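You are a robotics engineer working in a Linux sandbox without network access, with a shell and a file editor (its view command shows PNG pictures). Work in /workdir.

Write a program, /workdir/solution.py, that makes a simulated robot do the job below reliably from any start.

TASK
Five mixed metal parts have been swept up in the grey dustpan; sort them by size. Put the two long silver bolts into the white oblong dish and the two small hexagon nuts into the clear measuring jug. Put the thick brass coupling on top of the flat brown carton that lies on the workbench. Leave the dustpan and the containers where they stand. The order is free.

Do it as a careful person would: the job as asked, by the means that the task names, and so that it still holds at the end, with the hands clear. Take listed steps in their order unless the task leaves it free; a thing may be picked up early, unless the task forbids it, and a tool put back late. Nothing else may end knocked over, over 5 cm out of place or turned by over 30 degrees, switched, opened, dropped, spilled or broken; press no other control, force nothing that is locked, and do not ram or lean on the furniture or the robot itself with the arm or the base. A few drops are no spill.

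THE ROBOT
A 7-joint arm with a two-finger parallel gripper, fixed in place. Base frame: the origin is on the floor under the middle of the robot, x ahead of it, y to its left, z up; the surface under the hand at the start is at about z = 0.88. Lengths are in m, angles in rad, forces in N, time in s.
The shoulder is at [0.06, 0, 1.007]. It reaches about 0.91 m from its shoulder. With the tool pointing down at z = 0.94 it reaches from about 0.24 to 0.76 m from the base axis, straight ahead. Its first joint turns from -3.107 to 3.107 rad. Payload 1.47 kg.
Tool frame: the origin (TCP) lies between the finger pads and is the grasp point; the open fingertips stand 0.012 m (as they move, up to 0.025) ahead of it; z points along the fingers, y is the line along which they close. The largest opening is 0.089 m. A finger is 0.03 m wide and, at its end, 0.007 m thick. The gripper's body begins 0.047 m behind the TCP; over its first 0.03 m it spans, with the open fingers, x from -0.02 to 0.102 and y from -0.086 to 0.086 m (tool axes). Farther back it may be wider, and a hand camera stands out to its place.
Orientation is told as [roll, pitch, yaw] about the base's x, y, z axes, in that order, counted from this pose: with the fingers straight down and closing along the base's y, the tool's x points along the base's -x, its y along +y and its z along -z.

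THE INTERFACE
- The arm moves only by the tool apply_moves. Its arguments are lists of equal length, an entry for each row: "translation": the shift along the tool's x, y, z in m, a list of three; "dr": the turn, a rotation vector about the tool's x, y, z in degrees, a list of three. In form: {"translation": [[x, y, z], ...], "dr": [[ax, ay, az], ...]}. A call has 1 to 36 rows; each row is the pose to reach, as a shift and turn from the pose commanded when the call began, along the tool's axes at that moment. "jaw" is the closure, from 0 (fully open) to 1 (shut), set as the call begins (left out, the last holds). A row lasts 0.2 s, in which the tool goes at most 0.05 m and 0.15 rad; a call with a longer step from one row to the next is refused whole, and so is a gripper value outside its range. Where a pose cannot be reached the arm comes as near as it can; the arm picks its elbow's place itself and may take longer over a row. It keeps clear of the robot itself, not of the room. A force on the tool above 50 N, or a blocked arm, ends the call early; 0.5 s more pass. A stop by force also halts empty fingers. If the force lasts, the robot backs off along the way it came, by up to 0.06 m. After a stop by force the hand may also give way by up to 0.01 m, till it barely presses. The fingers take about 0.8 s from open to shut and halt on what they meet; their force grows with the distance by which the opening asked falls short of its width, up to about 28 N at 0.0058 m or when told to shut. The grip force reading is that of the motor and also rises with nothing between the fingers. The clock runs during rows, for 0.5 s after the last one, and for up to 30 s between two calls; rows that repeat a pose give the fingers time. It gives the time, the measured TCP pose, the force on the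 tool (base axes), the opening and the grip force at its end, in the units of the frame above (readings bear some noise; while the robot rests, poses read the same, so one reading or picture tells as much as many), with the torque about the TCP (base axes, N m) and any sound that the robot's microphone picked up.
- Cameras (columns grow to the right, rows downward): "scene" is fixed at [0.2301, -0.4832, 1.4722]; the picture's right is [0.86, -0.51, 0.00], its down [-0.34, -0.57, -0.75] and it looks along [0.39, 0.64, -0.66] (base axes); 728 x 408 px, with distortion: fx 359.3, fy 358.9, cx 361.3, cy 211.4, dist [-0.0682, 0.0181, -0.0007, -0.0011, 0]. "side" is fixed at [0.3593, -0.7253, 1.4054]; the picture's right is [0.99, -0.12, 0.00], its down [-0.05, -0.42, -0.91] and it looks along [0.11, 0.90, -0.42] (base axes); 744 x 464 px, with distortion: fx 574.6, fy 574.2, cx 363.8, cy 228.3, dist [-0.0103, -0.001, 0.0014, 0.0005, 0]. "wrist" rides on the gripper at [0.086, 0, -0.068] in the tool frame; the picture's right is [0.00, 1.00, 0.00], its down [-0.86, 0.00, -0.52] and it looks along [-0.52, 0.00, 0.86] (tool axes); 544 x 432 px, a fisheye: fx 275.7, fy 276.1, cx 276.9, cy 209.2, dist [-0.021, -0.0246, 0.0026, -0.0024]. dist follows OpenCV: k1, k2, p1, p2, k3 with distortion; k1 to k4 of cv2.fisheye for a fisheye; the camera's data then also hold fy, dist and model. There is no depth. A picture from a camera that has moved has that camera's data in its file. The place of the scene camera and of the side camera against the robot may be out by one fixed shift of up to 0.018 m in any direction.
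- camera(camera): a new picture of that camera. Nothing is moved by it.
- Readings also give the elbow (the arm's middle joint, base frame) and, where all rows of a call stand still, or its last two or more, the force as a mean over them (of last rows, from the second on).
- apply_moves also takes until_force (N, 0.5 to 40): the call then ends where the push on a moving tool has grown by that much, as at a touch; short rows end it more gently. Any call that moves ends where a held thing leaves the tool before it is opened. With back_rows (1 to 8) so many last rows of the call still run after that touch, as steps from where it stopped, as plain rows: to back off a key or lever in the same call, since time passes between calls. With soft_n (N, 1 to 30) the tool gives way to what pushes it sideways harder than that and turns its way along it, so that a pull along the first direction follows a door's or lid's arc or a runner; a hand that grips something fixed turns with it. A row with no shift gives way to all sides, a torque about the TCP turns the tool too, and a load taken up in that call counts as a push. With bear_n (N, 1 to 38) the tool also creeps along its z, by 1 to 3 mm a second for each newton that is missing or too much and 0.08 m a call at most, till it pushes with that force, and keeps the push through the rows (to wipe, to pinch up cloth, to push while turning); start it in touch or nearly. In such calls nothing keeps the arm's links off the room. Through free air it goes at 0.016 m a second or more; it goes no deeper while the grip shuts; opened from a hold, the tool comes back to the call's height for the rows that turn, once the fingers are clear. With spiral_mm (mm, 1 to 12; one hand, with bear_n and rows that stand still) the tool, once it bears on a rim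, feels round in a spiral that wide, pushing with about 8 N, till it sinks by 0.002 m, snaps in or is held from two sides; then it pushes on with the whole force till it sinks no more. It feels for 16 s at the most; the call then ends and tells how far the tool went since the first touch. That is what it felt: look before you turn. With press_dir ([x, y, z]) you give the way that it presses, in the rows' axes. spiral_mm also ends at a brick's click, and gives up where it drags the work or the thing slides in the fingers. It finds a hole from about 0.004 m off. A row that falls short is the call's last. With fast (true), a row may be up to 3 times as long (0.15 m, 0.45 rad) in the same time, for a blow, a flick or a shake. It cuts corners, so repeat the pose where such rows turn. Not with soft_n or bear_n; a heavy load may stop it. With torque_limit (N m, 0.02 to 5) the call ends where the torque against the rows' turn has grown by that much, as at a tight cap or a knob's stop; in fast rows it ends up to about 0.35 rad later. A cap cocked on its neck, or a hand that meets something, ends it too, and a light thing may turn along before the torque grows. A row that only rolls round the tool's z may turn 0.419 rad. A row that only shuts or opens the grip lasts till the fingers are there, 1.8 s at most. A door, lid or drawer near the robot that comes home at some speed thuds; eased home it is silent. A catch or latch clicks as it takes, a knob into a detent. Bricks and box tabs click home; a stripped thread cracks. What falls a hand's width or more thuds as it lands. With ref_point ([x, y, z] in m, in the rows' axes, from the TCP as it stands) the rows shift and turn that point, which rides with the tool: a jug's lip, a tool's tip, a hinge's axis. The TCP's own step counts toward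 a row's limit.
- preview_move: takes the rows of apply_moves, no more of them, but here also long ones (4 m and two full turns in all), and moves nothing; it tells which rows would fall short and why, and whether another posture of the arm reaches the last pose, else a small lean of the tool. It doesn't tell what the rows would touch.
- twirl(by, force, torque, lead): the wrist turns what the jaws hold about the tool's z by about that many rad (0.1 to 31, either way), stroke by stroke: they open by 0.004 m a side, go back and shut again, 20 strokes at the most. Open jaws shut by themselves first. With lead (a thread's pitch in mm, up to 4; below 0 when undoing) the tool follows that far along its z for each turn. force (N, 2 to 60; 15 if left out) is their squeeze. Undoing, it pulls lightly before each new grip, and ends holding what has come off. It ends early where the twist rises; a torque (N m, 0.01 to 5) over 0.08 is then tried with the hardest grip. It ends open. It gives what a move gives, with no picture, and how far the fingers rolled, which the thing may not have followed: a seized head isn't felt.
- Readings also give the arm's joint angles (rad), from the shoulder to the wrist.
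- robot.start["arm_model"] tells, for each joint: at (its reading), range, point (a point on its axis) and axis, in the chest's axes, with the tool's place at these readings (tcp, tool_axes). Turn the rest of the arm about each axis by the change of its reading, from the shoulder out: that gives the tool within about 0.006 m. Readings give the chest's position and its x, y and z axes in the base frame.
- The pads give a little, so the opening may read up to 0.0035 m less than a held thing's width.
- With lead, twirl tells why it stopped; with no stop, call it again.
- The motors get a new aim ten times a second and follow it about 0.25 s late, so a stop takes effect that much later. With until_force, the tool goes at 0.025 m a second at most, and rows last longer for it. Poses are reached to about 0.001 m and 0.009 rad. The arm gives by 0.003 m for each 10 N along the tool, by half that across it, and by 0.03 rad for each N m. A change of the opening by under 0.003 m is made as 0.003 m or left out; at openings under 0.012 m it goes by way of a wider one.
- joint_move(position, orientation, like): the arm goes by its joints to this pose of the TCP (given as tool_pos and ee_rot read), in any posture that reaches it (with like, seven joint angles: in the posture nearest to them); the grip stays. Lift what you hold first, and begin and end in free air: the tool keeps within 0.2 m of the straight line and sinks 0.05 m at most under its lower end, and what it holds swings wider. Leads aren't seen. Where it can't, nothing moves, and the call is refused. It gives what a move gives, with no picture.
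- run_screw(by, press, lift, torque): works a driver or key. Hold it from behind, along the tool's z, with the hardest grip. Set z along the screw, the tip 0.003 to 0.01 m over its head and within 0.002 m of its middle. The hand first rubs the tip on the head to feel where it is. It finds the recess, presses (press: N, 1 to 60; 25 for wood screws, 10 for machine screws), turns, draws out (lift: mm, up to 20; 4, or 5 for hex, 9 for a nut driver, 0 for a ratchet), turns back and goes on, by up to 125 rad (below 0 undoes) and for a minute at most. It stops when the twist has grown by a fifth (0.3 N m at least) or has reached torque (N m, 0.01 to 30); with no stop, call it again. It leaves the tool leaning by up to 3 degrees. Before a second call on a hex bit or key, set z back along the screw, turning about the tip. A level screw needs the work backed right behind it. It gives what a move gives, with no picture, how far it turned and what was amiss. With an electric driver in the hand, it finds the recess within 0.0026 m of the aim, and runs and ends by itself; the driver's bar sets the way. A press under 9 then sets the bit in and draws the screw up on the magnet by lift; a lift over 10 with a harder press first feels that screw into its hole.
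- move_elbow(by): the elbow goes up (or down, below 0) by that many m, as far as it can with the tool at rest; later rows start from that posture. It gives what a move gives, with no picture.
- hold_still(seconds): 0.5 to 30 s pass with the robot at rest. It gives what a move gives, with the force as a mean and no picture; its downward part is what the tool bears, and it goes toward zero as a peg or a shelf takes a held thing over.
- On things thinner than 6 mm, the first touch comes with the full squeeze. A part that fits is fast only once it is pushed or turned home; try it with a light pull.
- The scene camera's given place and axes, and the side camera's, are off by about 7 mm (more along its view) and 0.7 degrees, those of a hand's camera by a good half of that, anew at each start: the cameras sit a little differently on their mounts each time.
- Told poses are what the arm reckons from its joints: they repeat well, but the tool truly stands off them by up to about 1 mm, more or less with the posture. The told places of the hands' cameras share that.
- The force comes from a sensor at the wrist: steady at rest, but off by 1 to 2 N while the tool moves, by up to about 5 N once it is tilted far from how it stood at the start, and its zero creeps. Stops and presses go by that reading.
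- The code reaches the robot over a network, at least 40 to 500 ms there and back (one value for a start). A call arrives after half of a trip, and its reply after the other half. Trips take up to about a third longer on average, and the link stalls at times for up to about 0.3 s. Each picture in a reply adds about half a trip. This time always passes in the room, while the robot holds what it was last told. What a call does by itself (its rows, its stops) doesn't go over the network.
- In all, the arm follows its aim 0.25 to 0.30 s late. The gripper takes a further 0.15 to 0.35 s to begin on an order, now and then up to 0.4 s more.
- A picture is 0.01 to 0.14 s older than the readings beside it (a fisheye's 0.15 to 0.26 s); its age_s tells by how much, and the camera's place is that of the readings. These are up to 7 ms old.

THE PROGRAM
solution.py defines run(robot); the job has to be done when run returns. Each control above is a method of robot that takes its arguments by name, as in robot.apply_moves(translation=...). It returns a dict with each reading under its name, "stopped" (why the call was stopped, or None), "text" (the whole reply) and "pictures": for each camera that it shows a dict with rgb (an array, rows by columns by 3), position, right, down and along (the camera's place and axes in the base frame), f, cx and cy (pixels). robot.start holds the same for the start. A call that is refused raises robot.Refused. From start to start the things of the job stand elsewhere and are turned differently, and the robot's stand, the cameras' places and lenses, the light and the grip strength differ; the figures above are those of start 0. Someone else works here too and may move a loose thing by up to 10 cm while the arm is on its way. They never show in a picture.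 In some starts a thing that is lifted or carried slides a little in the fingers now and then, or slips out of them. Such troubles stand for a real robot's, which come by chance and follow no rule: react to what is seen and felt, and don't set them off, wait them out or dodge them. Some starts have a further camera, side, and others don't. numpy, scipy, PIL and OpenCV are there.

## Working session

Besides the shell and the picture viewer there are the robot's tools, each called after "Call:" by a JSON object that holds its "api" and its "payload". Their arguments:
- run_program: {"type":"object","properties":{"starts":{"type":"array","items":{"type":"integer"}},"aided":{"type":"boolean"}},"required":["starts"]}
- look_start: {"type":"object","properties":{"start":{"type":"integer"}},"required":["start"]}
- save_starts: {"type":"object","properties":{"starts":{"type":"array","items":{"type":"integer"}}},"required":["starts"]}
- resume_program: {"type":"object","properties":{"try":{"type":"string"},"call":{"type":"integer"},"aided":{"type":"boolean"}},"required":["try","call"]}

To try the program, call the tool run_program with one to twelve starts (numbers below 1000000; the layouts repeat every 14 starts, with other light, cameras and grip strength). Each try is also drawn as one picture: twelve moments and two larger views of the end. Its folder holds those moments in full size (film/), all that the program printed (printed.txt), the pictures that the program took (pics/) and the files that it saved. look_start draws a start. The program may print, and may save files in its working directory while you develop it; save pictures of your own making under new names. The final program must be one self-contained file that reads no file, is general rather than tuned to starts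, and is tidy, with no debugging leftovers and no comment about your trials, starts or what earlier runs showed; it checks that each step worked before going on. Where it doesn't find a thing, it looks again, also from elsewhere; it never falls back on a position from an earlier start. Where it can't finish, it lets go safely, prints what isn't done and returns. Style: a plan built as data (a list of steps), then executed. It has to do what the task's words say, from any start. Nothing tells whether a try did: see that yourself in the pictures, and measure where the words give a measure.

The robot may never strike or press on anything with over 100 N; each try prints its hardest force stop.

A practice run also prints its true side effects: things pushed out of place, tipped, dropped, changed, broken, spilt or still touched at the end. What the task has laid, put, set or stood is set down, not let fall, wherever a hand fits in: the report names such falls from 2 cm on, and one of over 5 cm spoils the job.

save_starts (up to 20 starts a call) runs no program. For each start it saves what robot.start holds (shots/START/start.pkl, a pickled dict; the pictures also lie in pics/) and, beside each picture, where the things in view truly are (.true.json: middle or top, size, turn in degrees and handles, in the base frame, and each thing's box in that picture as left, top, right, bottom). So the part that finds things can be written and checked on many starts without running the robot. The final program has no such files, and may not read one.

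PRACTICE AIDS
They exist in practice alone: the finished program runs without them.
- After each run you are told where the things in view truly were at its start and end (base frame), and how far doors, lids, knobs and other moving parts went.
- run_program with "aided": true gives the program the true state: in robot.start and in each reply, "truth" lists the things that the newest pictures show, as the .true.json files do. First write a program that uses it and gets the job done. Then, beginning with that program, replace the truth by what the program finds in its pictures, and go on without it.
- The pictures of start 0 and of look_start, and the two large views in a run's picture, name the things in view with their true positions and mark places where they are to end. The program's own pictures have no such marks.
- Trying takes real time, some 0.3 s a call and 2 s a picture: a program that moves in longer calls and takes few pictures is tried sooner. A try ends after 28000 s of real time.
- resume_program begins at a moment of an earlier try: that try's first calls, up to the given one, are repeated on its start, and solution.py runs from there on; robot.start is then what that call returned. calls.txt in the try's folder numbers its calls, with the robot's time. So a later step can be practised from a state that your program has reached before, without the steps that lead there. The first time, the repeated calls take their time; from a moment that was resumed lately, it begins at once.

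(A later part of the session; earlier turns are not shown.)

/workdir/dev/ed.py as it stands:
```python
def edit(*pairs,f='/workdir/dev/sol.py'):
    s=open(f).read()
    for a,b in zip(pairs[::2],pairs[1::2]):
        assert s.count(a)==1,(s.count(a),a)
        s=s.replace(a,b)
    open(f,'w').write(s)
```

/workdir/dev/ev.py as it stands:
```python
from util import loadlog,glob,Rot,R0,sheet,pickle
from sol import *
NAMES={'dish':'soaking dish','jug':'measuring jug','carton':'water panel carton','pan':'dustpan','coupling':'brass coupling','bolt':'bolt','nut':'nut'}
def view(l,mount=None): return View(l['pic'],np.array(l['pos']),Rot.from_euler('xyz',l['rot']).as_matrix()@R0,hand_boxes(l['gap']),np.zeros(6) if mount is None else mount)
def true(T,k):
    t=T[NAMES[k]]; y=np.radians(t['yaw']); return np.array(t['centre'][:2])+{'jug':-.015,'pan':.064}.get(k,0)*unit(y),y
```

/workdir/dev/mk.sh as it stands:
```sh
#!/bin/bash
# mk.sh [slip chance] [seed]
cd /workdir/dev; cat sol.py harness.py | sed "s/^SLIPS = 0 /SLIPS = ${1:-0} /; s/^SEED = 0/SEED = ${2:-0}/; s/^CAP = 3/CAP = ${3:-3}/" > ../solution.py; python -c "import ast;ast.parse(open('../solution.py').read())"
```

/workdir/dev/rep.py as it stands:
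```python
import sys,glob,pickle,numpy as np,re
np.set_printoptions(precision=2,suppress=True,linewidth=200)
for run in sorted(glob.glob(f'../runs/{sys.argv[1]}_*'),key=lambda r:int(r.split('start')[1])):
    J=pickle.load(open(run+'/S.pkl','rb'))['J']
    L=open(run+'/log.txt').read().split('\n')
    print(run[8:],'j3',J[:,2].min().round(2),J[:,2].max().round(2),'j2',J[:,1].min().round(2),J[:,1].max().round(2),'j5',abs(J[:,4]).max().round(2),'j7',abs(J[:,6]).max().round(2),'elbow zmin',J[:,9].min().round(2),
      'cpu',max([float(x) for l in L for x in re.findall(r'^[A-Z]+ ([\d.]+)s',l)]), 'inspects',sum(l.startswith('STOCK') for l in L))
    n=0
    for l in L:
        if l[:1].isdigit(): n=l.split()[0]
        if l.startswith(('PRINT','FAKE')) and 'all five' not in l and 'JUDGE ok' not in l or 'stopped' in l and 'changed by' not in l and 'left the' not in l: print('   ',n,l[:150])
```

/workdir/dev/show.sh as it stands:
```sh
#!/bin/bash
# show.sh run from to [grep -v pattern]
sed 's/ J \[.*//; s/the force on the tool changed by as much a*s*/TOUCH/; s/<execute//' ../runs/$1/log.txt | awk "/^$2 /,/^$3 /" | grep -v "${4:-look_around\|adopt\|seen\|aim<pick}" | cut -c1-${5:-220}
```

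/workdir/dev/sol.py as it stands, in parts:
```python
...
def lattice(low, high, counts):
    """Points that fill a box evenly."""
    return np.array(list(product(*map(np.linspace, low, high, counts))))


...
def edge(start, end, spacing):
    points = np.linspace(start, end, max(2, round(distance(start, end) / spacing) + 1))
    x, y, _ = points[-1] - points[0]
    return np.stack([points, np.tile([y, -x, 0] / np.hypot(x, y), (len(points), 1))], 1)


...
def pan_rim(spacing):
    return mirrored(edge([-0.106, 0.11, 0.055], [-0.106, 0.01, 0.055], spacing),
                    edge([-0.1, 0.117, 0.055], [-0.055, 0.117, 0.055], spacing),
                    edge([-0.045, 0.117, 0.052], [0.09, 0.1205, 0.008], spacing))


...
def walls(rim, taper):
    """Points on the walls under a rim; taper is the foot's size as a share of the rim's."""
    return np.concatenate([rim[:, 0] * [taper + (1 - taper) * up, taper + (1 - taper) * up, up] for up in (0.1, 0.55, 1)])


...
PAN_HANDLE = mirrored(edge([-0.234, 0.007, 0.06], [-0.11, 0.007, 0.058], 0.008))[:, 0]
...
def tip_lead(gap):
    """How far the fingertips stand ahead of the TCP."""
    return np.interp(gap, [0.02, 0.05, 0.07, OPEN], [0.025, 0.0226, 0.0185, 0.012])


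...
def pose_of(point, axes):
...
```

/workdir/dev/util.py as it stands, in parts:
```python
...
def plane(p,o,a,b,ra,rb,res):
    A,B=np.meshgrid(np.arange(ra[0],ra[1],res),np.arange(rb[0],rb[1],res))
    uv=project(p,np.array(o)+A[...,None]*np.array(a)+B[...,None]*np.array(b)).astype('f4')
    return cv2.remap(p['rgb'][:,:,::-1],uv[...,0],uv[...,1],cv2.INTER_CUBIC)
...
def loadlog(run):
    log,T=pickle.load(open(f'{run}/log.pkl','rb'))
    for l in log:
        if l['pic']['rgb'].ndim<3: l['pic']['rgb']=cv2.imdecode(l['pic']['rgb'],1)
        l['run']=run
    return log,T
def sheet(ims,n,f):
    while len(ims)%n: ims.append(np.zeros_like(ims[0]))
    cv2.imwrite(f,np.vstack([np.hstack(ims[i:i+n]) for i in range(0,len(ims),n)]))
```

```bash
cd /workdir/dev && python rep.py 018;  ./show.sh 018_start18 1 80 'look_around\|adopt\|seen\|^[0-9]* \(PIC\|joint\|move_\)\|travel' 260 | head -30
```

```text
018_start18 j3 -0.71 0.27 j2 -0.61 0.76 j5 0.32 j7 2.45 elbow zmin 1.18 cpu 10.8 inspects 14
    76 PRINT coupling: the fingers met something beside the coupling
    100 PRINT coupling: the fingers met something beside the coupling
    111 PRINT coupling: the fingers met something beside the coupling
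    125 PRINT bolt: the fingers did not close on the bolt alone
CAL [ 0.0019  0.0034  0.0008 -0.0029  0.0011  0.0001]
STOCK 5.0s nut@pan[0.414 0.009] y0.00 s0.97 e2; nut@pan[ 0.445 -0.061] y0.00 s0.96 e1; bolt@pan[ 0.364 -0.011] y1.68 s0.90 e3; bolt@pan[ 0.486 -0.012] y1.60 s0.89 e2
STOCK 10.2s coupling@None[0.455 0.09 ] y0.00 s0.83 e3; nut@pan[ 0.445 -0.061] y0.00 s0.96 e1; nut@pan[0.413 0.008] y0.00 s0.96 e2; bolt@pan[ 0.485 -0.011] y1.68 s0.91 e1; bolt@pan[ 0.364 -0.011] y1.68 s0.90 e3
GRASP 0.4s coupling@None[0.455 0.09 ] y0.00 s0.83 e3 None
NUDGE 1.1s coupling@None[0.455 0.09 ] y0.00 s0.83 e3 (array([0.4546, 0.095 , 0.9315]), array([0.4794, 0.1197, 0.9315]), array([ 2.91, -0.05, -0.19]))
20 apply nudge<attempt 1 {'jaw': 1.0} [0.5098, 0.1069, 1.11] [ 4.71  0.   -0.  ]  [-0.1, -0.1, -0.5] 0.0 168.8
NUDGE 0.8s coupling@None[0.457 0.087] y3.04 s0.73 e1 (array([0.4575, 0.0924, 0.9315]), array([0.4822, 0.1172, 0.9315]), array([ 2.91, -0.05, -0.19]))
24 apply nudge<attempt 17 {'until_force': 4} [0.458, 0.0955, 0.9461] [ 2.91 -0.05 -0.19]  [0.0, 0.1, -0.4] 0.0 179.7
25 apply nudge<attempt 16 {'until_force': 3} [0.4573, 0.0937, 0.932] [ 2.91 -0.05 -0.19] stopped in row 13: TOUCH [-0.4, 0.1, 0.3] 0.0 182.8
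26 apply nudge<attempt 9 {'until_force': 8} [0.4822, 0.1179, 0.9313] [ 2.87 -0.06 -0.19]  [0.1, 0.0, -0.6] 0.0 185.2
STOCK 3.5s coupling@None[0.459 0.092] y0.00 s0.83 e3; nut@pan[0.414 0.008] y0.00 s0.98 e1; nut@pan[ 0.445 -0.061] y0.00 s0.95 e1; bolt@pan[ 0.486 -0.009] y1.68 s0.92 e1; bolt@pan[ 0.363 -0.013] y1.68 s0.85 e2
GRASP 0.3s coupling@None[0.459 0.092] y0.00 s0.83 e3 None
NUDGE 0.7s coupling@None[0.459 0.092] y0.00 s0.83 e3 (array([0.4591, 0.0966, 0.9315]), array([0.4838, 0.1213, 0.9315]), array([ 2.9 , -0.05, -0.19]))
33 apply nudge<attempt 1 {'jaw': 1.0} [0.4548, 0.09, 1.11] [ 4.72 -0.    0.  ]  [0.2, 0.1, 0.0] 0.0 202.6
NUDGE 0.9s coupling@None[0.459 0.089] y3.04 s0.75 e1 (array([0.4589, 0.094 , 0.9315]), array([0.4836, 0.1188, 0.9315]), array([ 2.91, -0.05, -0.19]))
37 apply nudge<attempt 18 {'until_force': 4} [0.4588, 0.0972, 0.9457] [ 2.9  -0.04 -0.2 ]  [-0.1, 0.1, -0.3] 0.0 213.8
38 apply nudge<attempt 15 {'until_force': 3} [0.4587, 0.0956, 0.932] [ 2.9  -0.04 -0.19] stopped in row 12: TOUCH [-0.2, 0.0, 0.2] 0.0 216.9
39 apply nudge<attempt 9 {'until_force': 8} [0.4831, 0.1207, 0.9303] [ 2.86 -0.05 -0.19]  [0.1, 0.0, -0.3] 0.0 219.3
STOCK 5.3s coupling@None[0.457 0.091] y0.00 s0.81 e3; nut@pan[0.414 0.008] y0.00 s0.96 e1; nut@pan[ 0.446 -0.061] y0.00 s0.95 e0; bolt@pan[ 0.486 -0.009] y1.68 s0.90 e1; bolt@pan[ 0.363 -0.013] y1.68 s0.85 e2
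GRASP 0.4s coupling@None[0.457 0.091] y0.00 s0.81 e3 None
NUDGE 1.0s coupling@None[0.457 0.091] y0.00 s0.81 e3 (array([0.4575, 0.0955, 0.9315]), array([0.4822, 0.1203, 0.9315]), array([ 2.91, -0.05, -0.19]))
46 apply nudge<attempt 1 {'jaw': 1.0} [0.4591, 0.0917, 1.1094] [4.71 0.   0.  ]  [0.1, 0.5, -0.4] 0.0 238.8
NUDGE 1.0s coupling@None[0.458 0.088] y3.04 s0.78 e0 (array([0.4583, 0.093 , 0.9315]), array([0.483 , 0.1177, 0.9315]), array([ 2.91, -0.05, -0.19]))
50 apply nudge<attempt 17 {'until_force': 4} [0.4584, 0.0956, 0.9461] [ 2.9  -0.04 -0.2 ]  [-0.1, 0.1, -0.5] 0.0 249.8
51 apply nudge<attempt 16 {'until_force': 3} [0.4587, 0.0939, 0.932] [ 2.91 -0.05 -0.19] stopped in row 13: TOUCH [0.0, 0.2, -0.3] 0.0 252.9
52 apply nudge<attempt 9 {'until_force': 8} [0.4827, 0.1185, 0.9311] [ 2.87 -0.06 -0.19]  [-0.3, -0.2, -0.8] 0.0 255.3
STOCK 5.0s coupling@None[0.46  0.091] y0.00 s0.83 e2; nut@pan[0.414 0.008] y0.00 s0.97 e1; nut@pan[ 0.445 -0.061] y0.00 s0.95 e1; bolt@pan[ 0.486 -0.009] y1.60 s0.87 e1; bolt@pan[ 0.363 -0.013] y1.68 s0.84 e2
GRASP 0.5s coupling@None[0.46  0.091] y0.00 s0.83 e2 None
NUDGE 1.1s coupling@None[0.46  0.091] y0.00 s0.83 e2 (array([0.4599, 0.0961, 0.9315]), array([0.4846, 0.1209, 0.9315]), array([ 2.91, -0.05, -0.19]))
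59 apply nudge<attempt 1 {'jaw': 1.0} [0.4573, 0.0907, 1.1101] [4.71 0.   0.  ]  [-0.1, 0.1, -0.7] 0.0 274.7
```

```bash
cd /workdir/dev && ./show.sh 018_start18 59 150 'look_around\|adopt\|seen\|^[0-9]* \(PIC\|joint\|move_\)\|travel\|RELE\|lower' 200 | head -50; python - <<'EOF'
from ev import *
from util import plane
log,_=loadlog('../runs/018_start18'); ims=[]
for l in log:
    if 19<l['n']<125 and (l['tag'].startswith('snap<hover') ):
        t=[t for t in l['truth'] if t['name']=='brass coupling']; c=np.array([.465,.095,.895])
        im=plane(l['pic'],c,[1,0,0],[0,-1,0],(-.08,.08),(-.08,.08),.0005)[:320,:320].copy(); cv2.putText(im,f"{l['n']} {t and t[0]['centre']} {t and t[0]['yaw']}",(1,12),0,.4,(0,255,255)); ims.append(im)
sheet(ims,4,'a.png')
EOF
```

```text
59 apply nudge<attempt 1 {'jaw': 1.0} [0.4573, 0.0907, 1.1101] [4.71 0.   0.  ]  [-0.1, 0.1, -0.7] 0.0 274.7
NUDGE 0.8s coupling@None[0.461 0.089] y3.04 s0.74 e1 (array([0.4607, 0.0936, 0.9315]), array([0.4854, 0.1183, 0.9315]), array([ 2.91, -0.05, -0.19]))
63 apply nudge<attempt 18 {'until_force': 4} [0.4611, 0.0963, 0.9465] [ 2.91 -0.05 -0.2 ]  [0.1, 0.1, -0.6] 0.0 285.8
64 apply nudge<attempt 16 {'until_force': 3} [0.4605, 0.0944, 0.932] [ 2.91 -0.05 -0.19] stopped in row 12: TOUCH [-0.1, 0.2, -0.6] 0.0 288.7
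65 apply nudge<attempt 9 {'until_force': 8} [0.4847, 0.1198, 0.9308] [ 2.87 -0.05 -0.19]  [0.0, 0.4, -0.5] 0.0 291.1
STOCK 4.8s coupling@None[0.464 0.093] y0.00 s0.83 e2; nut@pan[0.413 0.008] y0.00 s0.97 e2; nut@pan[ 0.445 -0.061] y0.00 s0.95 e1; bolt@pan[ 0.485 -0.009] y1.68 s0.91 e1; bolt@pan[ 0.363 -0.013] y1.68 
GRASP 0.5s coupling@None[0.464 0.093] y0.00 s0.83 e2 (array([0.467 , 0.1031, 0.9033]), array([4.46, 0.  , 0.  ]), 0.068)
72 apply pick<attempt 1 {'jaw': 0.23} [0.4592, 0.0915, 1.1105] [4.71 0.   0.  ]  [0.1, 0.4, -0.3] 0.0681 310.4
GRASP 0.3s coupling@None[0.465 0.088] y3.04 s0.77 e4 (array([0.4684, 0.0922, 0.9064]), array([4.39, 0.  , 0.  ]), 0.068)
76 apply pick<attempt 15 {'until_force': 5} [0.469, 0.0919, 0.9554] [ 4.39 -0.   -0.  ] stopped in row 12: TOUCH [0.0, -0.5, 0.9] 0.0681 317.4
PRINT coupling: the fingers met something beside the coupling
STOCK 3.9s coupling@None[0.464 0.093] y0.00 s0.83 e2; nut@pan[0.413 0.008] y0.00 s0.97 e2; nut@pan[ 0.445 -0.062] y0.00 s0.95 e1; bolt@pan[ 0.485 -0.011] y1.60 s0.92 e1; bolt@pan[ 0.363 -0.012] y1.68 
GRASP 0.4s coupling@None[0.464 0.093] y0.00 s0.83 e2 (array([0.4795, 0.0955, 0.9121]), array([ 2.92, -0.24,  0.06]), 0.045)
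NUDGE 0.8s coupling@None[0.464 0.093] y0.00 s0.83 e2 (array([0.464 , 0.0925, 0.932 ]), array([0.4888, 0.1173, 0.932 ]), array([4.49, 0.  , 0.  ]))
83 apply nudge<attempt 1 {'jaw': 1.0} [0.4691, 0.0922, 1.1102] [ 1.57 -0.   -0.  ]  [0.1, -0.1, -0.3] 0.0 334.5
NUDGE 1.1s coupling@None[0.459 0.091] y0.00 s0.71 e4 (array([0.4589, 0.0913, 0.932 ]), array([0.4837, 0.1161, 0.932 ]), array([2.92, 0.  , 0.  ]))
87 apply nudge<attempt 18 {'until_force': 4} [0.459, 0.0916, 0.9468] [ 2.92  0.   -0.  ]  [0.3, 0.1, 0.1] 0.0 349.6
88 apply nudge<attempt 16 {'until_force': 3} [0.4586, 0.0913, 0.9318] [ 2.92 -0.    0.01] stopped in row 13: TOUCH [-0.5, 0.0, 0.6] 0.0 352.9
89 apply nudge<attempt 9 {'until_force': 8} [0.4835, 0.1157, 0.9317] [ 2.88 -0.    0.  ]  [-1.3, -0.5, 3.0] 0.0 355.3
STOCK 4.1s coupling@None[0.481 0.109] y0.00 s0.86 e0; nut@pan[0.413 0.008] y0.00 s0.97 e2; nut@pan[ 0.445 -0.061] y0.00 s0.95 e1; bolt@pan[ 0.485 -0.009] y1.68 s0.91 e1; bolt@pan[ 0.363 -0.013] y1.68 
GRASP 0.5s coupling@None[0.481 0.109] y0.00 s0.86 e0 (array([0.4812, 0.1093, 0.9056]), array([2.89, 0.  , 0.  ]), 0.051)
96 apply pick<attempt 1 {'jaw': 0.43} [0.4643, 0.0925, 1.1095] [ 4.71  0.   -0.  ]  [0.3, 0.3, -0.1] 0.0504 372.8
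GRASP 0.4s coupling@None[0.478 0.11 ] y0.00 s0.86 e3 (array([0.4778, 0.1104, 0.9056]), array([2.88, 0.  , 0.  ]), 0.051)
100 apply pick<attempt 16 {'until_force': 5} [0.4784, 0.111, 0.9432] [ 2.88 -0.   -0.  ] stopped in row 16: TOUCH [-0.2, 0.6, 1.6] 0.0504 382.6
PRINT coupling: the fingers met something beside the coupling
STOCK 10.8s coupling@None[0.482 0.11 ] y0.00 s0.86 e2; nut@pan[0.413 0.008] y0.00 s0.97 e2; nut@pan[ 0.445 -0.061] y0.00 s0.95 e1; bolt@pan[ 0.485 -0.011] y1.60 s0.90 e1; bolt@pan[ 0.363 -0.013] y1.68
GRASP 0.5s coupling@None[0.482 0.11 ] y0.00 s0.86 e2 (array([0.4822, 0.1103, 0.9033]), array([4.46, 0.  , 0.  ]), 0.074)
107 apply pick<attempt 1 {'jaw': 0.17} [0.4787, 0.1105, 1.11] [ 4.71  0.   -0.  ]  [0.2, 0.1, -0.1] 0.0744 406.5
GRASP 0.4s coupling@None[0.482 0.109] y0.08 s0.81 e1 (array([0.4821, 0.1089, 0.9033]), array([4.54, 0.  , 0.  ]), 0.074)
111 apply pick<attempt 16 {'until_force': 5} [0.4826, 0.1089, 0.9453] [4.54 0.   0.  ] stopped in row 14: TOUCH [0.4, -0.1, 0.4] 0.0744 414.0
PRINT coupling: the fingers met something beside the coupling
STOCK 10.4s coupling@None[0.481 0.11 ] y0.00 s0.86 e1; nut@pan[0.413 0.008] y0.00 s0.96 e2; nut@pan[ 0.445 -0.061] y0.00 s0.95 e1; bolt@pan[ 0.486 -0.011] y1.60 s0.92 e1; bolt@pan[ 0.363 -0.013] y1.68
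GRASP 0.0s bolt@pan[ 0.486 -0.011] y1.60 s0.92 e1 (array([ 0.4856, -0.0109,  0.91  ]), array([1.63, 0.  , 0.  ]), 0.032)
118 apply pick<attempt 1 {'jaw': 0.64} [0.4829, 0.1089, 1.1102] [ 1.57 -0.   -0.  ]  [0.2, 0.2, -0.1] 0.0324 436.4
GRASP 0.0s bolt@pan[ 0.487 -0.015] y1.60 s0.85 e5 (array([ 0.4866, -0.0151,  0.91  ]), array([1.64, 0.  , 0.  ]), 0.032)
122 apply pick<attempt 15 {'until_force': 5} [0.4865, -0.0146, 0.935] [ 1.64 -0.   -0.  ]  [0.2, 0.3, -0.1] 0.0324 444.0
123 apply pick<attempt 9 {'until_force': 3} [0.4868, -0.0144, 0.91] [ 1.64 -0.   -0.  ]  [0.4, 0.2, 0.1] 0.0324 446.4
124 apply pick<attempt 1 {'jaw': 1.0} [0.4868, -0.0145, 0.91] [ 1.64 -0.   -0.  ]  [0.4, 0.2, 0.1] 0.0 447.8
125 apply pick<attempt 1 {'jaw': 0.64} [0.4868, -0.0145, 0.91] [ 1.64 -0.   -0.  ]  [0.3, 0.2, 0.1] 0.0321 449.2
PRINT bolt: the fingers did not close on the bolt alone
STOCK 3.4s coupling@None[0.48 0.11] y0.00 s0.86 e2; nut@pan[0.414 0.009] y0.00 s0.97 e2; nut@pan[ 0.445 -0.061] y0.00 s0.96 e1; bolt@pan[ 0.511 -0.067] y1.68 s0.95 e3; bolt@pan[ 0.363 -0.013] y1.68 s0
GRASP 0.0s bolt@pan[ 0.511 -0.067] y1.68 s0.95 e3 (array([ 0.5078, -0.0671,  0.91  ]), array([1.83, 0.  , 0.  ]), 0.026)
132 apply pick<attempt 1 {'jaw': 0.71} [0.4863, -0.0153, 1.1098] [ 4.72  0.   -0.  ]  [0.6, 0.2, -0.2] 0.0261 463.9
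GRASP 0.0s bolt@pan[ 0.511 -0.07 ] y1.68 s0.94 e6 (array([ 0.5078, -0.0703,  0.91  ]), array([1.84, 0.  , 0.  ]), 0.026)
136 apply pick<attempt 15 {'until_force': 5} [0.5077, -0.0703, 0.9353] [ 1.84 -0.   -0.  ]  [0.1, 0.1, 0.1] 0.0261 475.2
137 apply pick<attempt 9 {'until_force': 3} [0.5079, -0.0708, 0.9099] [1.84 0.01 0.  ]  [0.3, 0.0, 0.3] 0.0261 477.6
138 apply pick<attempt 1 {'jaw': 1.0} [0.5078, -0.0709, 0.9101] [1.84 0.01 0.  ]  [0.4, -0.1, 0.7] 0.0096 479.0
139 apply pick<attempt 3 {} [0.5075, -0.0707, 0.9303] [1.84 0.01 0.  ]  [0.2, 0.1, -0.5] 0.0096 480.2
146 apply set_down<attempt 1 {'jaw': 0.73} [0.7157, -0.1676, 0.9155] [ 2.54  0.12 -0.  ]  [0.2, 0.2, -0.2] 0.0231 501.2
GRASP 0.0s bolt@pan[ 0.363 -0.013] y1.68 s0.84 e2 (array([ 0.3631, -0.0126,  0.91  ]), array([1.72, 0.  , 0.  ]), 0.032)
```

View /workdir/dev/a.png

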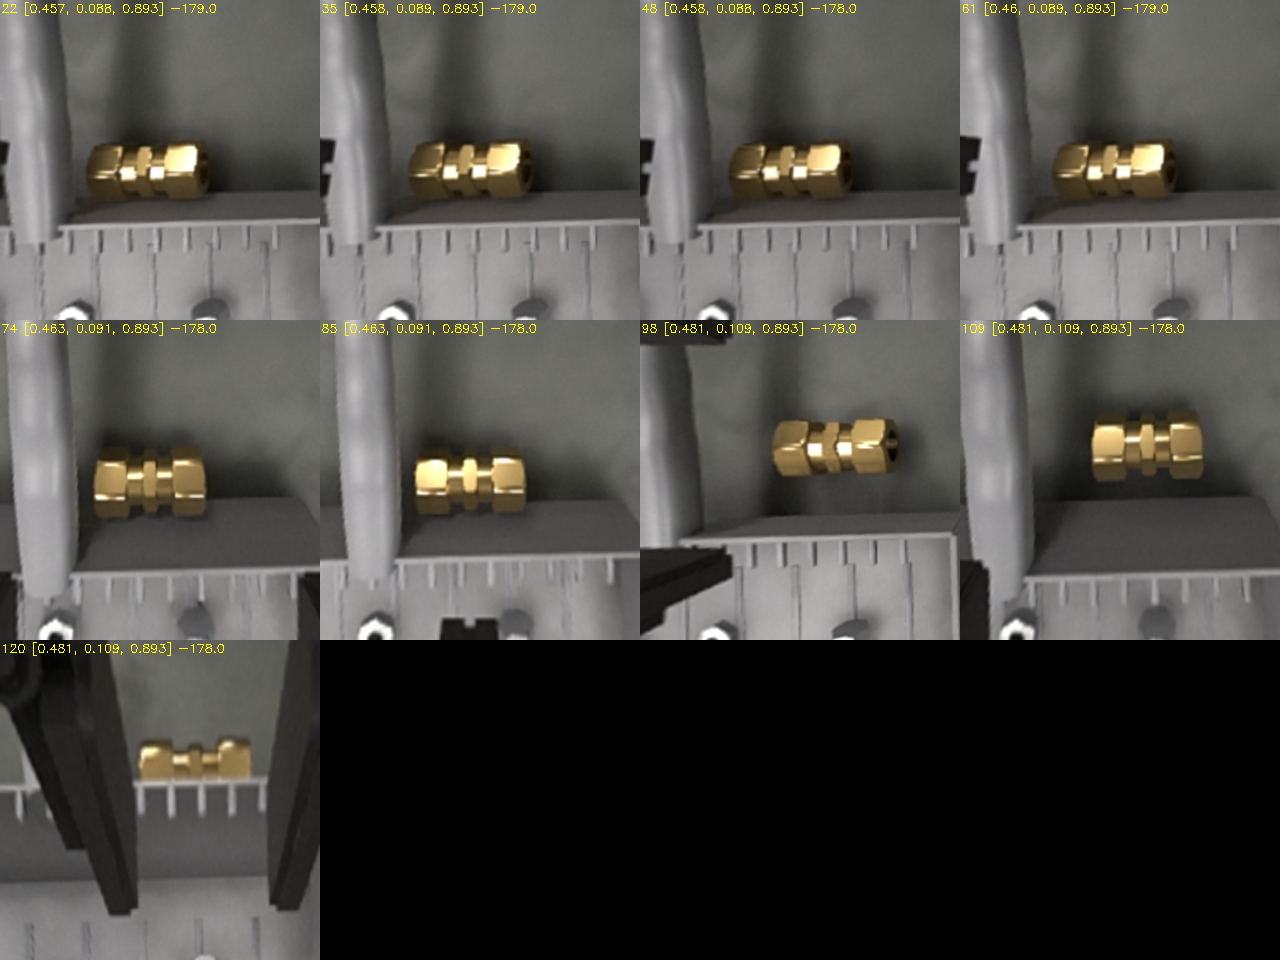

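```bash
cd /workdir/dev && cat > p5.py <<'EOF'
from ed import edit
edit("""        start = pose_of(top - axes @ [0, 0, tip_lead(0)], axes)
""","""        tips = lattice([-0.015, -0.007, tip_lead(0)], [0.015, 0.007, tip_lead(0)], (2, 2, 1)) @ axes.T
        start = pose_of(top - tips[tips[:, 2] < tips[:, 2].min() + 0.002].mean(0), axes)
""",
"    top = np.r_[part.xy, body[:, 2].max()]\n","    top = np.r_[part.xy - 0.002 * way, body[:, 2].max()]\n",
"[0, 0, 0.001, 0, 0, 0]","[0, 0, 0.0013, 0, 0, 0]",
"edge([-0.234, 0.007, 0.06], [-0.11, 0.007, 0.058], 0.008))[:, 0]\n","edge([-0.234, 0.007, 0.06], [-0.11, 0.007, 0.058], 0.008))[:, 0]\nPAN_OUTSIDE = np.r_[walls(pan_rim(0.008), 1) * [1.04, 1.03, 1], PAN_HANDLE * [1, 1.8, 1]]\n",
"np.r_[walls(pan_rim(0.008), 1), PAN_HANDLE],","np.r_[walls(pan_rim(0.008), 1), PAN_OUTSIDE],",
)
EOF
python p5.py && ./mk.sh 0 0 3; python rep.py 014 | sed -n '/start21/,$p' | cut -c1-100 | grep -v "slipped" | head -30;  ./show.sh 014_start15 419 460 'look_around\|adopt\|seen\|^[0-9]* \(PIC\|joint\|move_\)\|travel\|RELE\|lower' 200
```

```text
014_start21 j3 -0.8 0.44 j2 -0.42 0.69 j5 0.71 j7 2.52 elbow zmin 1.2 cpu 15.9 inspects 40
    23 FAKE SLIP
    40 FAKE SLIP
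    58 FAKE SLIP
    76 FAKE SLIP
    85 PRINT coupling: the hand finds no room around the coupling
    96 PRINT coupling: the fingers met something beside the coupling
    107 PRINT coupling: the fingers met something beside the coupling
    113 PRINT coupling: the hand finds no room around the coupling
    119 PRINT coupling: the hand finds no room around the coupling
    125 PRINT coupling: the hand finds no room around the coupling
    131 PRINT coupling: the hand finds no room around the coupling
    137 PRINT coupling: the hand finds no room around the coupling
    154 FAKE SLIP
    187 FAKE SLIP
    204 FAKE SLIP
    221 FAKE SLIP
    230 PRINT bolt: the hand finds no room around the bolt
    243 PRINT bolt: the fingers did not close on the bolt
    261 FAKE SLIP
    278 FAKE SLIP
    295 FAKE SLIP
    313 FAKE SLIP
    330 FAKE SLIP
    353 FAKE SLIP
    386 FAKE SLIP
    418 FAKE SLIP
    435 FAKE SLIP
    470 PRINT coupling: the fingers met something beside the coupling
    476 PRINT coupling: the hand finds no room around the coupling
FAKE SLIP
PRINT nut: the part slipped from the fingers
STOCK 6.3s coupling@carton[0.532 0.404] y1.60 s0.72 e1; nut@jug[ 0.459 -0.229] y0.00 s0.94 e3; bolt@dish[ 0.76  -0.069] y0.24 s0.95 e3; bolt@dish[ 0.762 -0.18 ] y0.80 s0.94 e6; hose clip@None[ 0.325 -
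STOCK 4.8s coupling@carton[0.532 0.404] y1.60 s0.72 e1; nut@None[ 0.426 -0.18 ] y0.00 s0.99 e3; nut@jug[ 0.459 -0.229] y0.00 s0.94 e3; bolt@dish[ 0.76  -0.069] y0.24 s0.95 e3; bolt@dish[ 0.762 -0.18 ]
GRASP 1.2s nut@None[ 0.426 -0.18 ] y0.00 s0.99 e3 [ 0.426  -0.1783  0.9106] [ 5.17  0.22 -0.45] 0.038
432 apply aim<pick 1 {'jaw': 0.57} [0.4525, -0.0592, 1.1103] [ 1.57 -0.   -0.  ]  [0.0, 0.0, -0.5] 0.0379 1154.2
GRASP 0.7s nut@None[ 0.425 -0.177] y0.00 s0.99 e6 [ 0.422  -0.1722  0.9094] [ 5.68  0.21 -0.14] 0.038
436 apply pick 16 {'until_force': 5} [0.4189, -0.168, 0.9335] [ 5.67  0.2  -0.14]  [0.2, -0.1, -0.4] 0.0379 1169.6
437 apply pick 9 {'until_force': 3} [0.4219, -0.172, 0.9099] [ 5.68  0.2  -0.14]  [0.1, 0.1, -0.4] 0.0379 1172.1
438 apply pick 1 {'jaw': 1.0} [0.4219, -0.1718, 0.9107] [ 5.68  0.2  -0.14]  [-0.3, -0.2, 1.3] 0.0 1173.6
439 apply pick 1 {'jaw': 0.57} [0.4217, -0.1719, 0.9094] [ 5.68  0.2  -0.14]  [-0.1, -0.1, -0.4] 0.0379 1175.0
PRINT nut: the fingers did not close on the nut
STOCK 5.8s coupling@carton[0.532 0.404] y1.60 s0.72 e1; nut@jug[ 0.458 -0.229] y0.00 s0.94 e3; bolt@dish[ 0.76  -0.069] y0.24 s0.95 e3; bolt@dish[ 0.762 -0.18 ] y0.80 s0.94 e6; hose clip@None[ 0.324 -
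STOCK 5.3s coupling@carton[0.532 0.404] y1.60 s0.72 e1; nut@None[ 0.426 -0.182] y0.00 s0.99 e3; nut@jug[ 0.458 -0.229] y0.00 s0.94 e3; bolt@dish[ 0.76  -0.069] y0.24 s0.95 e3; bolt@dish[ 0.762 -0.18 ]
GRASP 1.4s nut@None[ 0.426 -0.182] y0.00 s0.99 e3 [ 0.426  -0.1798  0.9106] [ 5.17  0.22 -0.45] 0.038
GRASP 0.9s nut@None[ 0.425 -0.179] y0.00 s0.98 e6 [ 0.425  -0.1768  0.9106] [ 5.16  0.22 -0.45] 0.038
455 apply pick 16 {'until_force': 5} [0.4249, -0.1656, 0.9323] [ 5.14  0.21 -0.46]  [-0.2, 0.0, -0.3] 0.0379 1219.7
456 apply pick 9 {'until_force': 3} [0.4248, -0.1762, 0.9108] [ 5.17  0.22 -0.44]  [-0.5, -0.1, -0.1] 0.0379 1222.1
457 apply pick 1 {'jaw': 1.0} [0.4254, -0.1761, 0.9123] [ 5.16  0.22 -0.44]  [-0.5, 0.3, 2.3] 0.0 1223.8
458 apply pick 1 {'jaw': 0.57} [0.4251, -0.1768, 0.9111] [ 5.17  0.22 -0.44]  [-0.3, -0.2, -0.5] 0.0379 1225.5
PRINT nut: the fingers did not close on the nut
```

Call:
{"api": "resume_program", "payload": {"try": "014_start21", "call": 76, "aided": true}}

```text
start 21: the program ran to its end; ended at 572 s after 143 calls; force stops 0; side effects: none; picture: runs/019_start21/film.png
truly, at the start (base frame, m): bolt middle [0.53, 0.119, 0.892], turned -90.0 degrees; soaking dish middle [0.692, -0.024, 0.922], turned -88.0 degrees; bolt middle [0.41, 0.119, 0.892], turned -90.0 degrees; nut middle [0.49, 0.069, 0.888], turned -90.0 degrees; measuring jug middle [0.473, -0.435, 0.952], turned -71.0 degrees; nut middle [0.46, 0.139, 0.888], turned -90.0 degrees; brass coupling middle [0.44, 0.069, 0.898], turned -90.0 degrees; water panel carton middle [0.601, 0.529, 0.905], turned 0.0 degrees; hose clip middle [0.37, -0.131, 0.886], turned -90.0 degrees
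truly, at the end (base frame, m): bolt middle [0.699, -0.033, 0.893], turned -179.0 degrees; soaking dish middle [0.692, -0.024, 0.922], turned -88.0 degrees; bolt middle [0.704, 0.017, 0.893], turned -179.0 degrees; nut middle [0.475, -0.424, 0.888], turned -40.0 degrees; measuring jug middle [0.473, -0.435, 0.952], turned -71.0 degrees; nut middle [0.496, -0.413, 0.892], turned 96.0 degrees; brass coupling middle [0.553, 0.495, 0.943], turned 1.0 degrees; water panel carton middle [0.601, 0.529, 0.905], turned 0.0 degrees; tuck tongue middle [0.435, 0.529, 0.927], turned to -0.0 degrees (shut 0.0, open 95.0)
truly, parts that move: humidity dial turns from 0 (shut) to 270 (open) degrees: 0 at the start, 0 to 0 on the way, 0 at the end; power switch turns from 0 (shut) to 70 (open) degrees: 0 at the start, 0 to 0 on the way, 0 at the end; tuck tongue turns from 0 (shut) to 95 (open) degrees: -0 at the start, -0 to -0 on the way, -0 at the end; carton flap turns from 0 (shut) to 170 (open) degrees: -0 at the start, -0 to -0 on the way, -0 at the end; water valve lever turns from 0 (shut) to 90 (open) degrees: 0 at the start, 0 to 0 on the way, 0 at the end; blower switch turns from 0 (shut) to 70 (open) degrees: 0 at the start, 0 to 0 on the way, 0 at the end; humidifier door turns from 0 (shut) to 112 (open) degrees: 0.1 at the start, 0.1 to 0.1 on the way, 0.1 at the end
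coupling: the fingers met something beside the coupling
JUDGE ok
calls 137 pics 36 time 563.5 fake 0
```

```bash
cd /workdir/dev && python rep.py 019;  ./show.sh 019_start21 1 90 'look_around\|adopt\|seen\|^[0-9]* \(PIC\|joint\|move_\)\|travel' 200 | head -36
```

```text
019_start21 j3 -0.63 0.68 j2 -0.42 0.7 j5 0.61 j7 2.36 elbow zmin 1.2 cpu 7.4 inspects 4
    31 PRINT coupling: the fingers met something beside the coupling
CAL [-0.0015 -0.0006 -0.0002  0.0006 -0.0017 -0.0006]
STOCK 4.3s coupling@pan[0.569 0.154] y2.72 s0.87 e5; nut@pan[0.496 0.07 ] y0.00 s0.96 e1; nut@pan[0.464 0.141] y0.00 s0.96 e1; bolt@pan[0.554 0.107] y1.52 s0.85 e3; bolt@pan[0.414 0.122] y1.60 s0.80 e
GRASP 0.5s coupling@pan[0.569 0.154] y2.72 s0.87 e5 None
NUDGE 1.3s coupling@pan[0.569 0.154] y2.72 s0.87 e5 (array([0.5704, 0.1528, 0.9355]), array([0.5457, 0.1776, 0.9355]), array([1.28, 0.  , 0.  ]))
13 apply nudge<attempt 1 {'jaw': 1.0} [0.4707, 0.0938, 1.1102] [1.57 0.   0.  ]  [0.0, 0.0, 0.4] 0.0 237.9
NUDGE 1.5s coupling@pan[0.57 0.15] y2.80 s0.71 e6 (array([0.5714, 0.1486, 0.9355]), array([0.5467, 0.1734, 0.9355]), array([1.29, 0.  , 0.  ]))
17 apply nudge<attempt 18 {'until_force': 4} [0.5709, 0.1494, 0.9501] [1.29 0.   0.  ]  [0.0, 0.1, 0.3] 0.0 247.9
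18 apply nudge<attempt 16 {'until_force': 3} [0.5717, 0.1484, 0.9348] [ 1.28  0.   -0.  ] stopped in row 14: TOUCH [-0.3, 0.0, 0.8] 0.0 251.4
19 apply nudge<attempt 9 {'until_force': 8} [0.5469, 0.1729, 0.9349] [ 1.22  0.   -0.  ]  [0.7, -0.6, 2.5] 0.0 253.9
STOCK 7.4s coupling@pan[0.548 0.166] y2.72 s0.89 e0; nut@pan[0.462 0.139] y0.00 s0.96 e3; nut@pan[0.494 0.068] y0.00 s0.96 e3; bolt@pan[0.552 0.107] y1.52 s0.85 e1; bolt@pan[0.412 0.118] y1.68 s0.73 e
GRASP 0.6s coupling@pan[0.548 0.166] y2.72 s0.89 e0 (array([0.5538, 0.1665, 0.9091]), array([5.54, 0.  , 0.  ]), 0.045)
26 apply pick<attempt 1 {'jaw': 0.49} [0.5359, 0.1435, 1.1099] [4.71 0.15 0.  ]  [0.0, 0.0, 0.1] 0.0448 274.9
GRASP 0.5s coupling@pan[0.553 0.166] y2.72 s0.86 e5 (array([0.5516, 0.1632, 0.9091]), array([5.54, 0.  , 0.  ]), 0.045)
30 apply pick<attempt 15 {'until_force': 5} [0.5512, 0.1625, 0.9339] [ 5.54 -0.   -0.01]  [-0.6, -0.1, 0.4] 0.0448 284.1
31 apply pick<attempt 9 {'until_force': 3} [0.5518, 0.1633, 0.9243] [ 5.54 -0.   -0.01] stopped in row 6: TOUCH [-0.5, -0.3, 1.0] 0.0448 286.0
PRINT coupling: the fingers met something beside the coupling
STOCK 4.9s coupling@pan[0.549 0.166] y2.72 s0.89 e1; nut@pan[0.495 0.067] y0.00 s0.97 e3; nut@pan[0.463 0.139] y0.00 s0.96 e2; bolt@pan[0.552 0.105] y1.52 s0.86 e1; bolt@pan[0.412 0.118] y1.68 s0.79 e
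GRASP 0.5s coupling@pan[0.549 0.166] y2.72 s0.89 e1 (array([0.5429, 0.1528, 0.9113]), array([3.98, 0.33, 0.37]), 0.074)
38 apply pick<attempt 1 {'jaw': 0.17} [0.5187, 0.1525, 1.1097] [1.57 0.15 0.  ]  [-0.3, 0.1, 0.2] 0.0736 305.0
GRASP 0.7s coupling@pan[0.55  0.165] y2.72 s0.87 e2 (array([0.545 , 0.1615, 0.9068]), array([3.97, 0.  , 0.  ]), 0.068)
41 apply pick<attempt 1 {'jaw': 0.23} [0.523, 0.1086, 0.9987] [4.06 0.31 0.4 ]  [-0.1, -0.5, 0.8] 0.0677 313.6
43 apply pick<attempt 16 {'until_force': 5} [0.5439, 0.1606, 0.9313] [ 3.97 -0.01  0.  ]  [-0.1, 0.0, 0.5] 0.0677 319.8
44 apply pick<attempt 9 {'until_force': 3} [0.5456, 0.1623, 0.9074] [3.97 0.   0.  ]  [-0.1, 0.0, 0.2] 0.0677 322.4
45 apply pick<attempt 1 {'jaw': 1.0} [0.5454, 0.1623, 0.908] [3.97 0.   0.  ]  [-0.2, 0.0, 0.4] 0.052 324.6
46 apply pick<attempt 3 {} [0.5454, 0.1619, 0.9277] [3.97 0.   0.  ]  [0.1, -0.1, -0.7] 0.052 325.9
RELEASE 0.3s carton [0.5517 0.4904 0.9579] [3.93 0.18 0.  ] 0.0
RELEASE 0.3s carton [0.5548 0.4956 0.9581] [ 0.78  0.18 -0.  ] 0.0
RELEASE 0.3s carton [0.5506 0.4979 0.9581] [ 0.79  0.18 -0.  ] 0.0
58 apply lower<set_down<attempt 11 {'until_force': 4} [0.5513, 0.498, 0.9884] [ 0.79  0.18 -0.  ]  [0.0, 0.0, -0.7] 0.052 352.9
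59 apply lower<set_down<attempt 29 {'until_force': 2.5} [0.5508, 0.4979, 0.9591] [ 0.79  0.18 -0.  ] stopped in row 23: TOUCH [-0.1, -0.1, 0.1] 0.052 358.2
60 apply lower<set_down<attempt 1 {} [0.5508, 0.4981, 0.9604] [ 0.79  0.18 -0.  ]  [0.0, -0.2, -0.7] 0.052 359.2
61 apply set_down<attempt 1 {'jaw': 0.26} [0.5511, 0.4978, 0.961] [0.79 0.18 0.01]  [0.1, 0.0, 0.1] 0.066 360.5
GRASP 0.0s bolt@pan[0.552 0.105] y1.52 s0.86 e1 (array([0.5519, 0.0954, 0.91  ]), array([4.47, 0.  , 0.  ]), 0.032)
64 apply pick<attempt 1 {'jaw': 0.64} [0.5025, 0.4954, 1.1101] [ 0.79  0.3  -0.  ]  [0.2, 0.0, 0.1] 0.032 366.3
GRASP 0.0s bolt@pan[0.552 0.105] y1.52 s0.84 e1 (array([0.5519, 0.0946, 0.91  ]), array([4.47, 0.  , 0.  ]), 0.032)
68 apply pick<attempt 15 {'until_force': 5} [0.5517, 0.0945, 0.935] [ 4.48 -0.   -0.  ]  [0.1, 0.1, 0.2] 0.032 379.5
```

Call:
{"api": "resume_program", "payload": {"try": "014_start15", "call": 419, "aided": true}}

```text
start 15: the program ran to its end; ended at 1938 s after 310 calls; force stops 0; side effects: bolt was dropped, not set down; bolt was let fall 10 cm into its place; picture: runs/020_start15/film.png
truly, at the start (base frame, m): bolt middle [0.48, 0.031, 0.892], turned -90.0 degrees; soaking dish middle [0.753, -0.074, 0.922], turned -70.0 degrees; bolt middle [0.36, 0.031, 0.892], turned -90.0 degrees; nut middle [0.44, -0.019, 0.888], turned -90.0 degrees; measuring jug middle [0.486, -0.256, 0.952], turned -7.0 degrees; nut middle [0.41, 0.051, 0.888], turned -90.0 degrees; brass coupling middle [0.39, -0.019, 0.898], turned -90.0 degrees; water panel carton middle [0.551, 0.441, 0.905], turned 0.0 degrees; dustpan middle [0.42, 0.069, 0.912], turned -90.0 degrees
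truly, at the end (base frame, m): bolt middle [0.742, 0.004, 0.89], turned 21.0 degrees; soaking dish middle [0.758, -0.073, 0.922], turned -72.0 degrees; bolt middle [0.768, -0.18, 0.89], turned -128.0 degrees; nut middle [0.461, -0.23, 0.888], turned -113.0 degrees; measuring jug middle [0.486, -0.256, 0.952], turned -7.0 degrees; nut middle [0.472, -0.257, 0.888], turned -11.0 degrees; brass coupling middle [0.533, 0.411, 0.944], turned -91.0 degrees; water panel carton middle [0.551, 0.441, 0.905], turned 0.0 degrees; tuck tongue middle [0.385, 0.441, 0.927], turned to -0.0 degrees (shut 0.0, open 95.0); carton flap middle [0.377, 0.441, 0.904], turned to -0.0 degrees (shut 0.0, open 170.0)
truly, parts that move: humidity dial turns from 0 (shut) to 270 (open) degrees: 0 at the start, 0 to 0 on the way, 0 at the end; power switch turns from 0 (shut) to 70 (open) degrees: 0 at the start, 0 to 0 on the way, 0 at the end; blower switch turns from 0 (shut) to 70 (open) degrees: 0 at the start, 0 to 0 on the way, 0 at the end; water valve lever turns from 0 (shut) to 90 (open) degrees: 0 at the start, 0 to 0 on the way, 0 at the end; tuck tongue turns from 0 (shut) to 95 (open) degrees: -0 at the start, -0 to -0 on the way, -0 at the end; carton flap turns from 0 (shut) to 170 (open) degrees: -0 at the start, -0 to -0 on the way, -0 at the end
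bolt: the hand finds no room around the bolt
JUDGE ok
calls 304 pics 127 time 1930.1 fake 0
```

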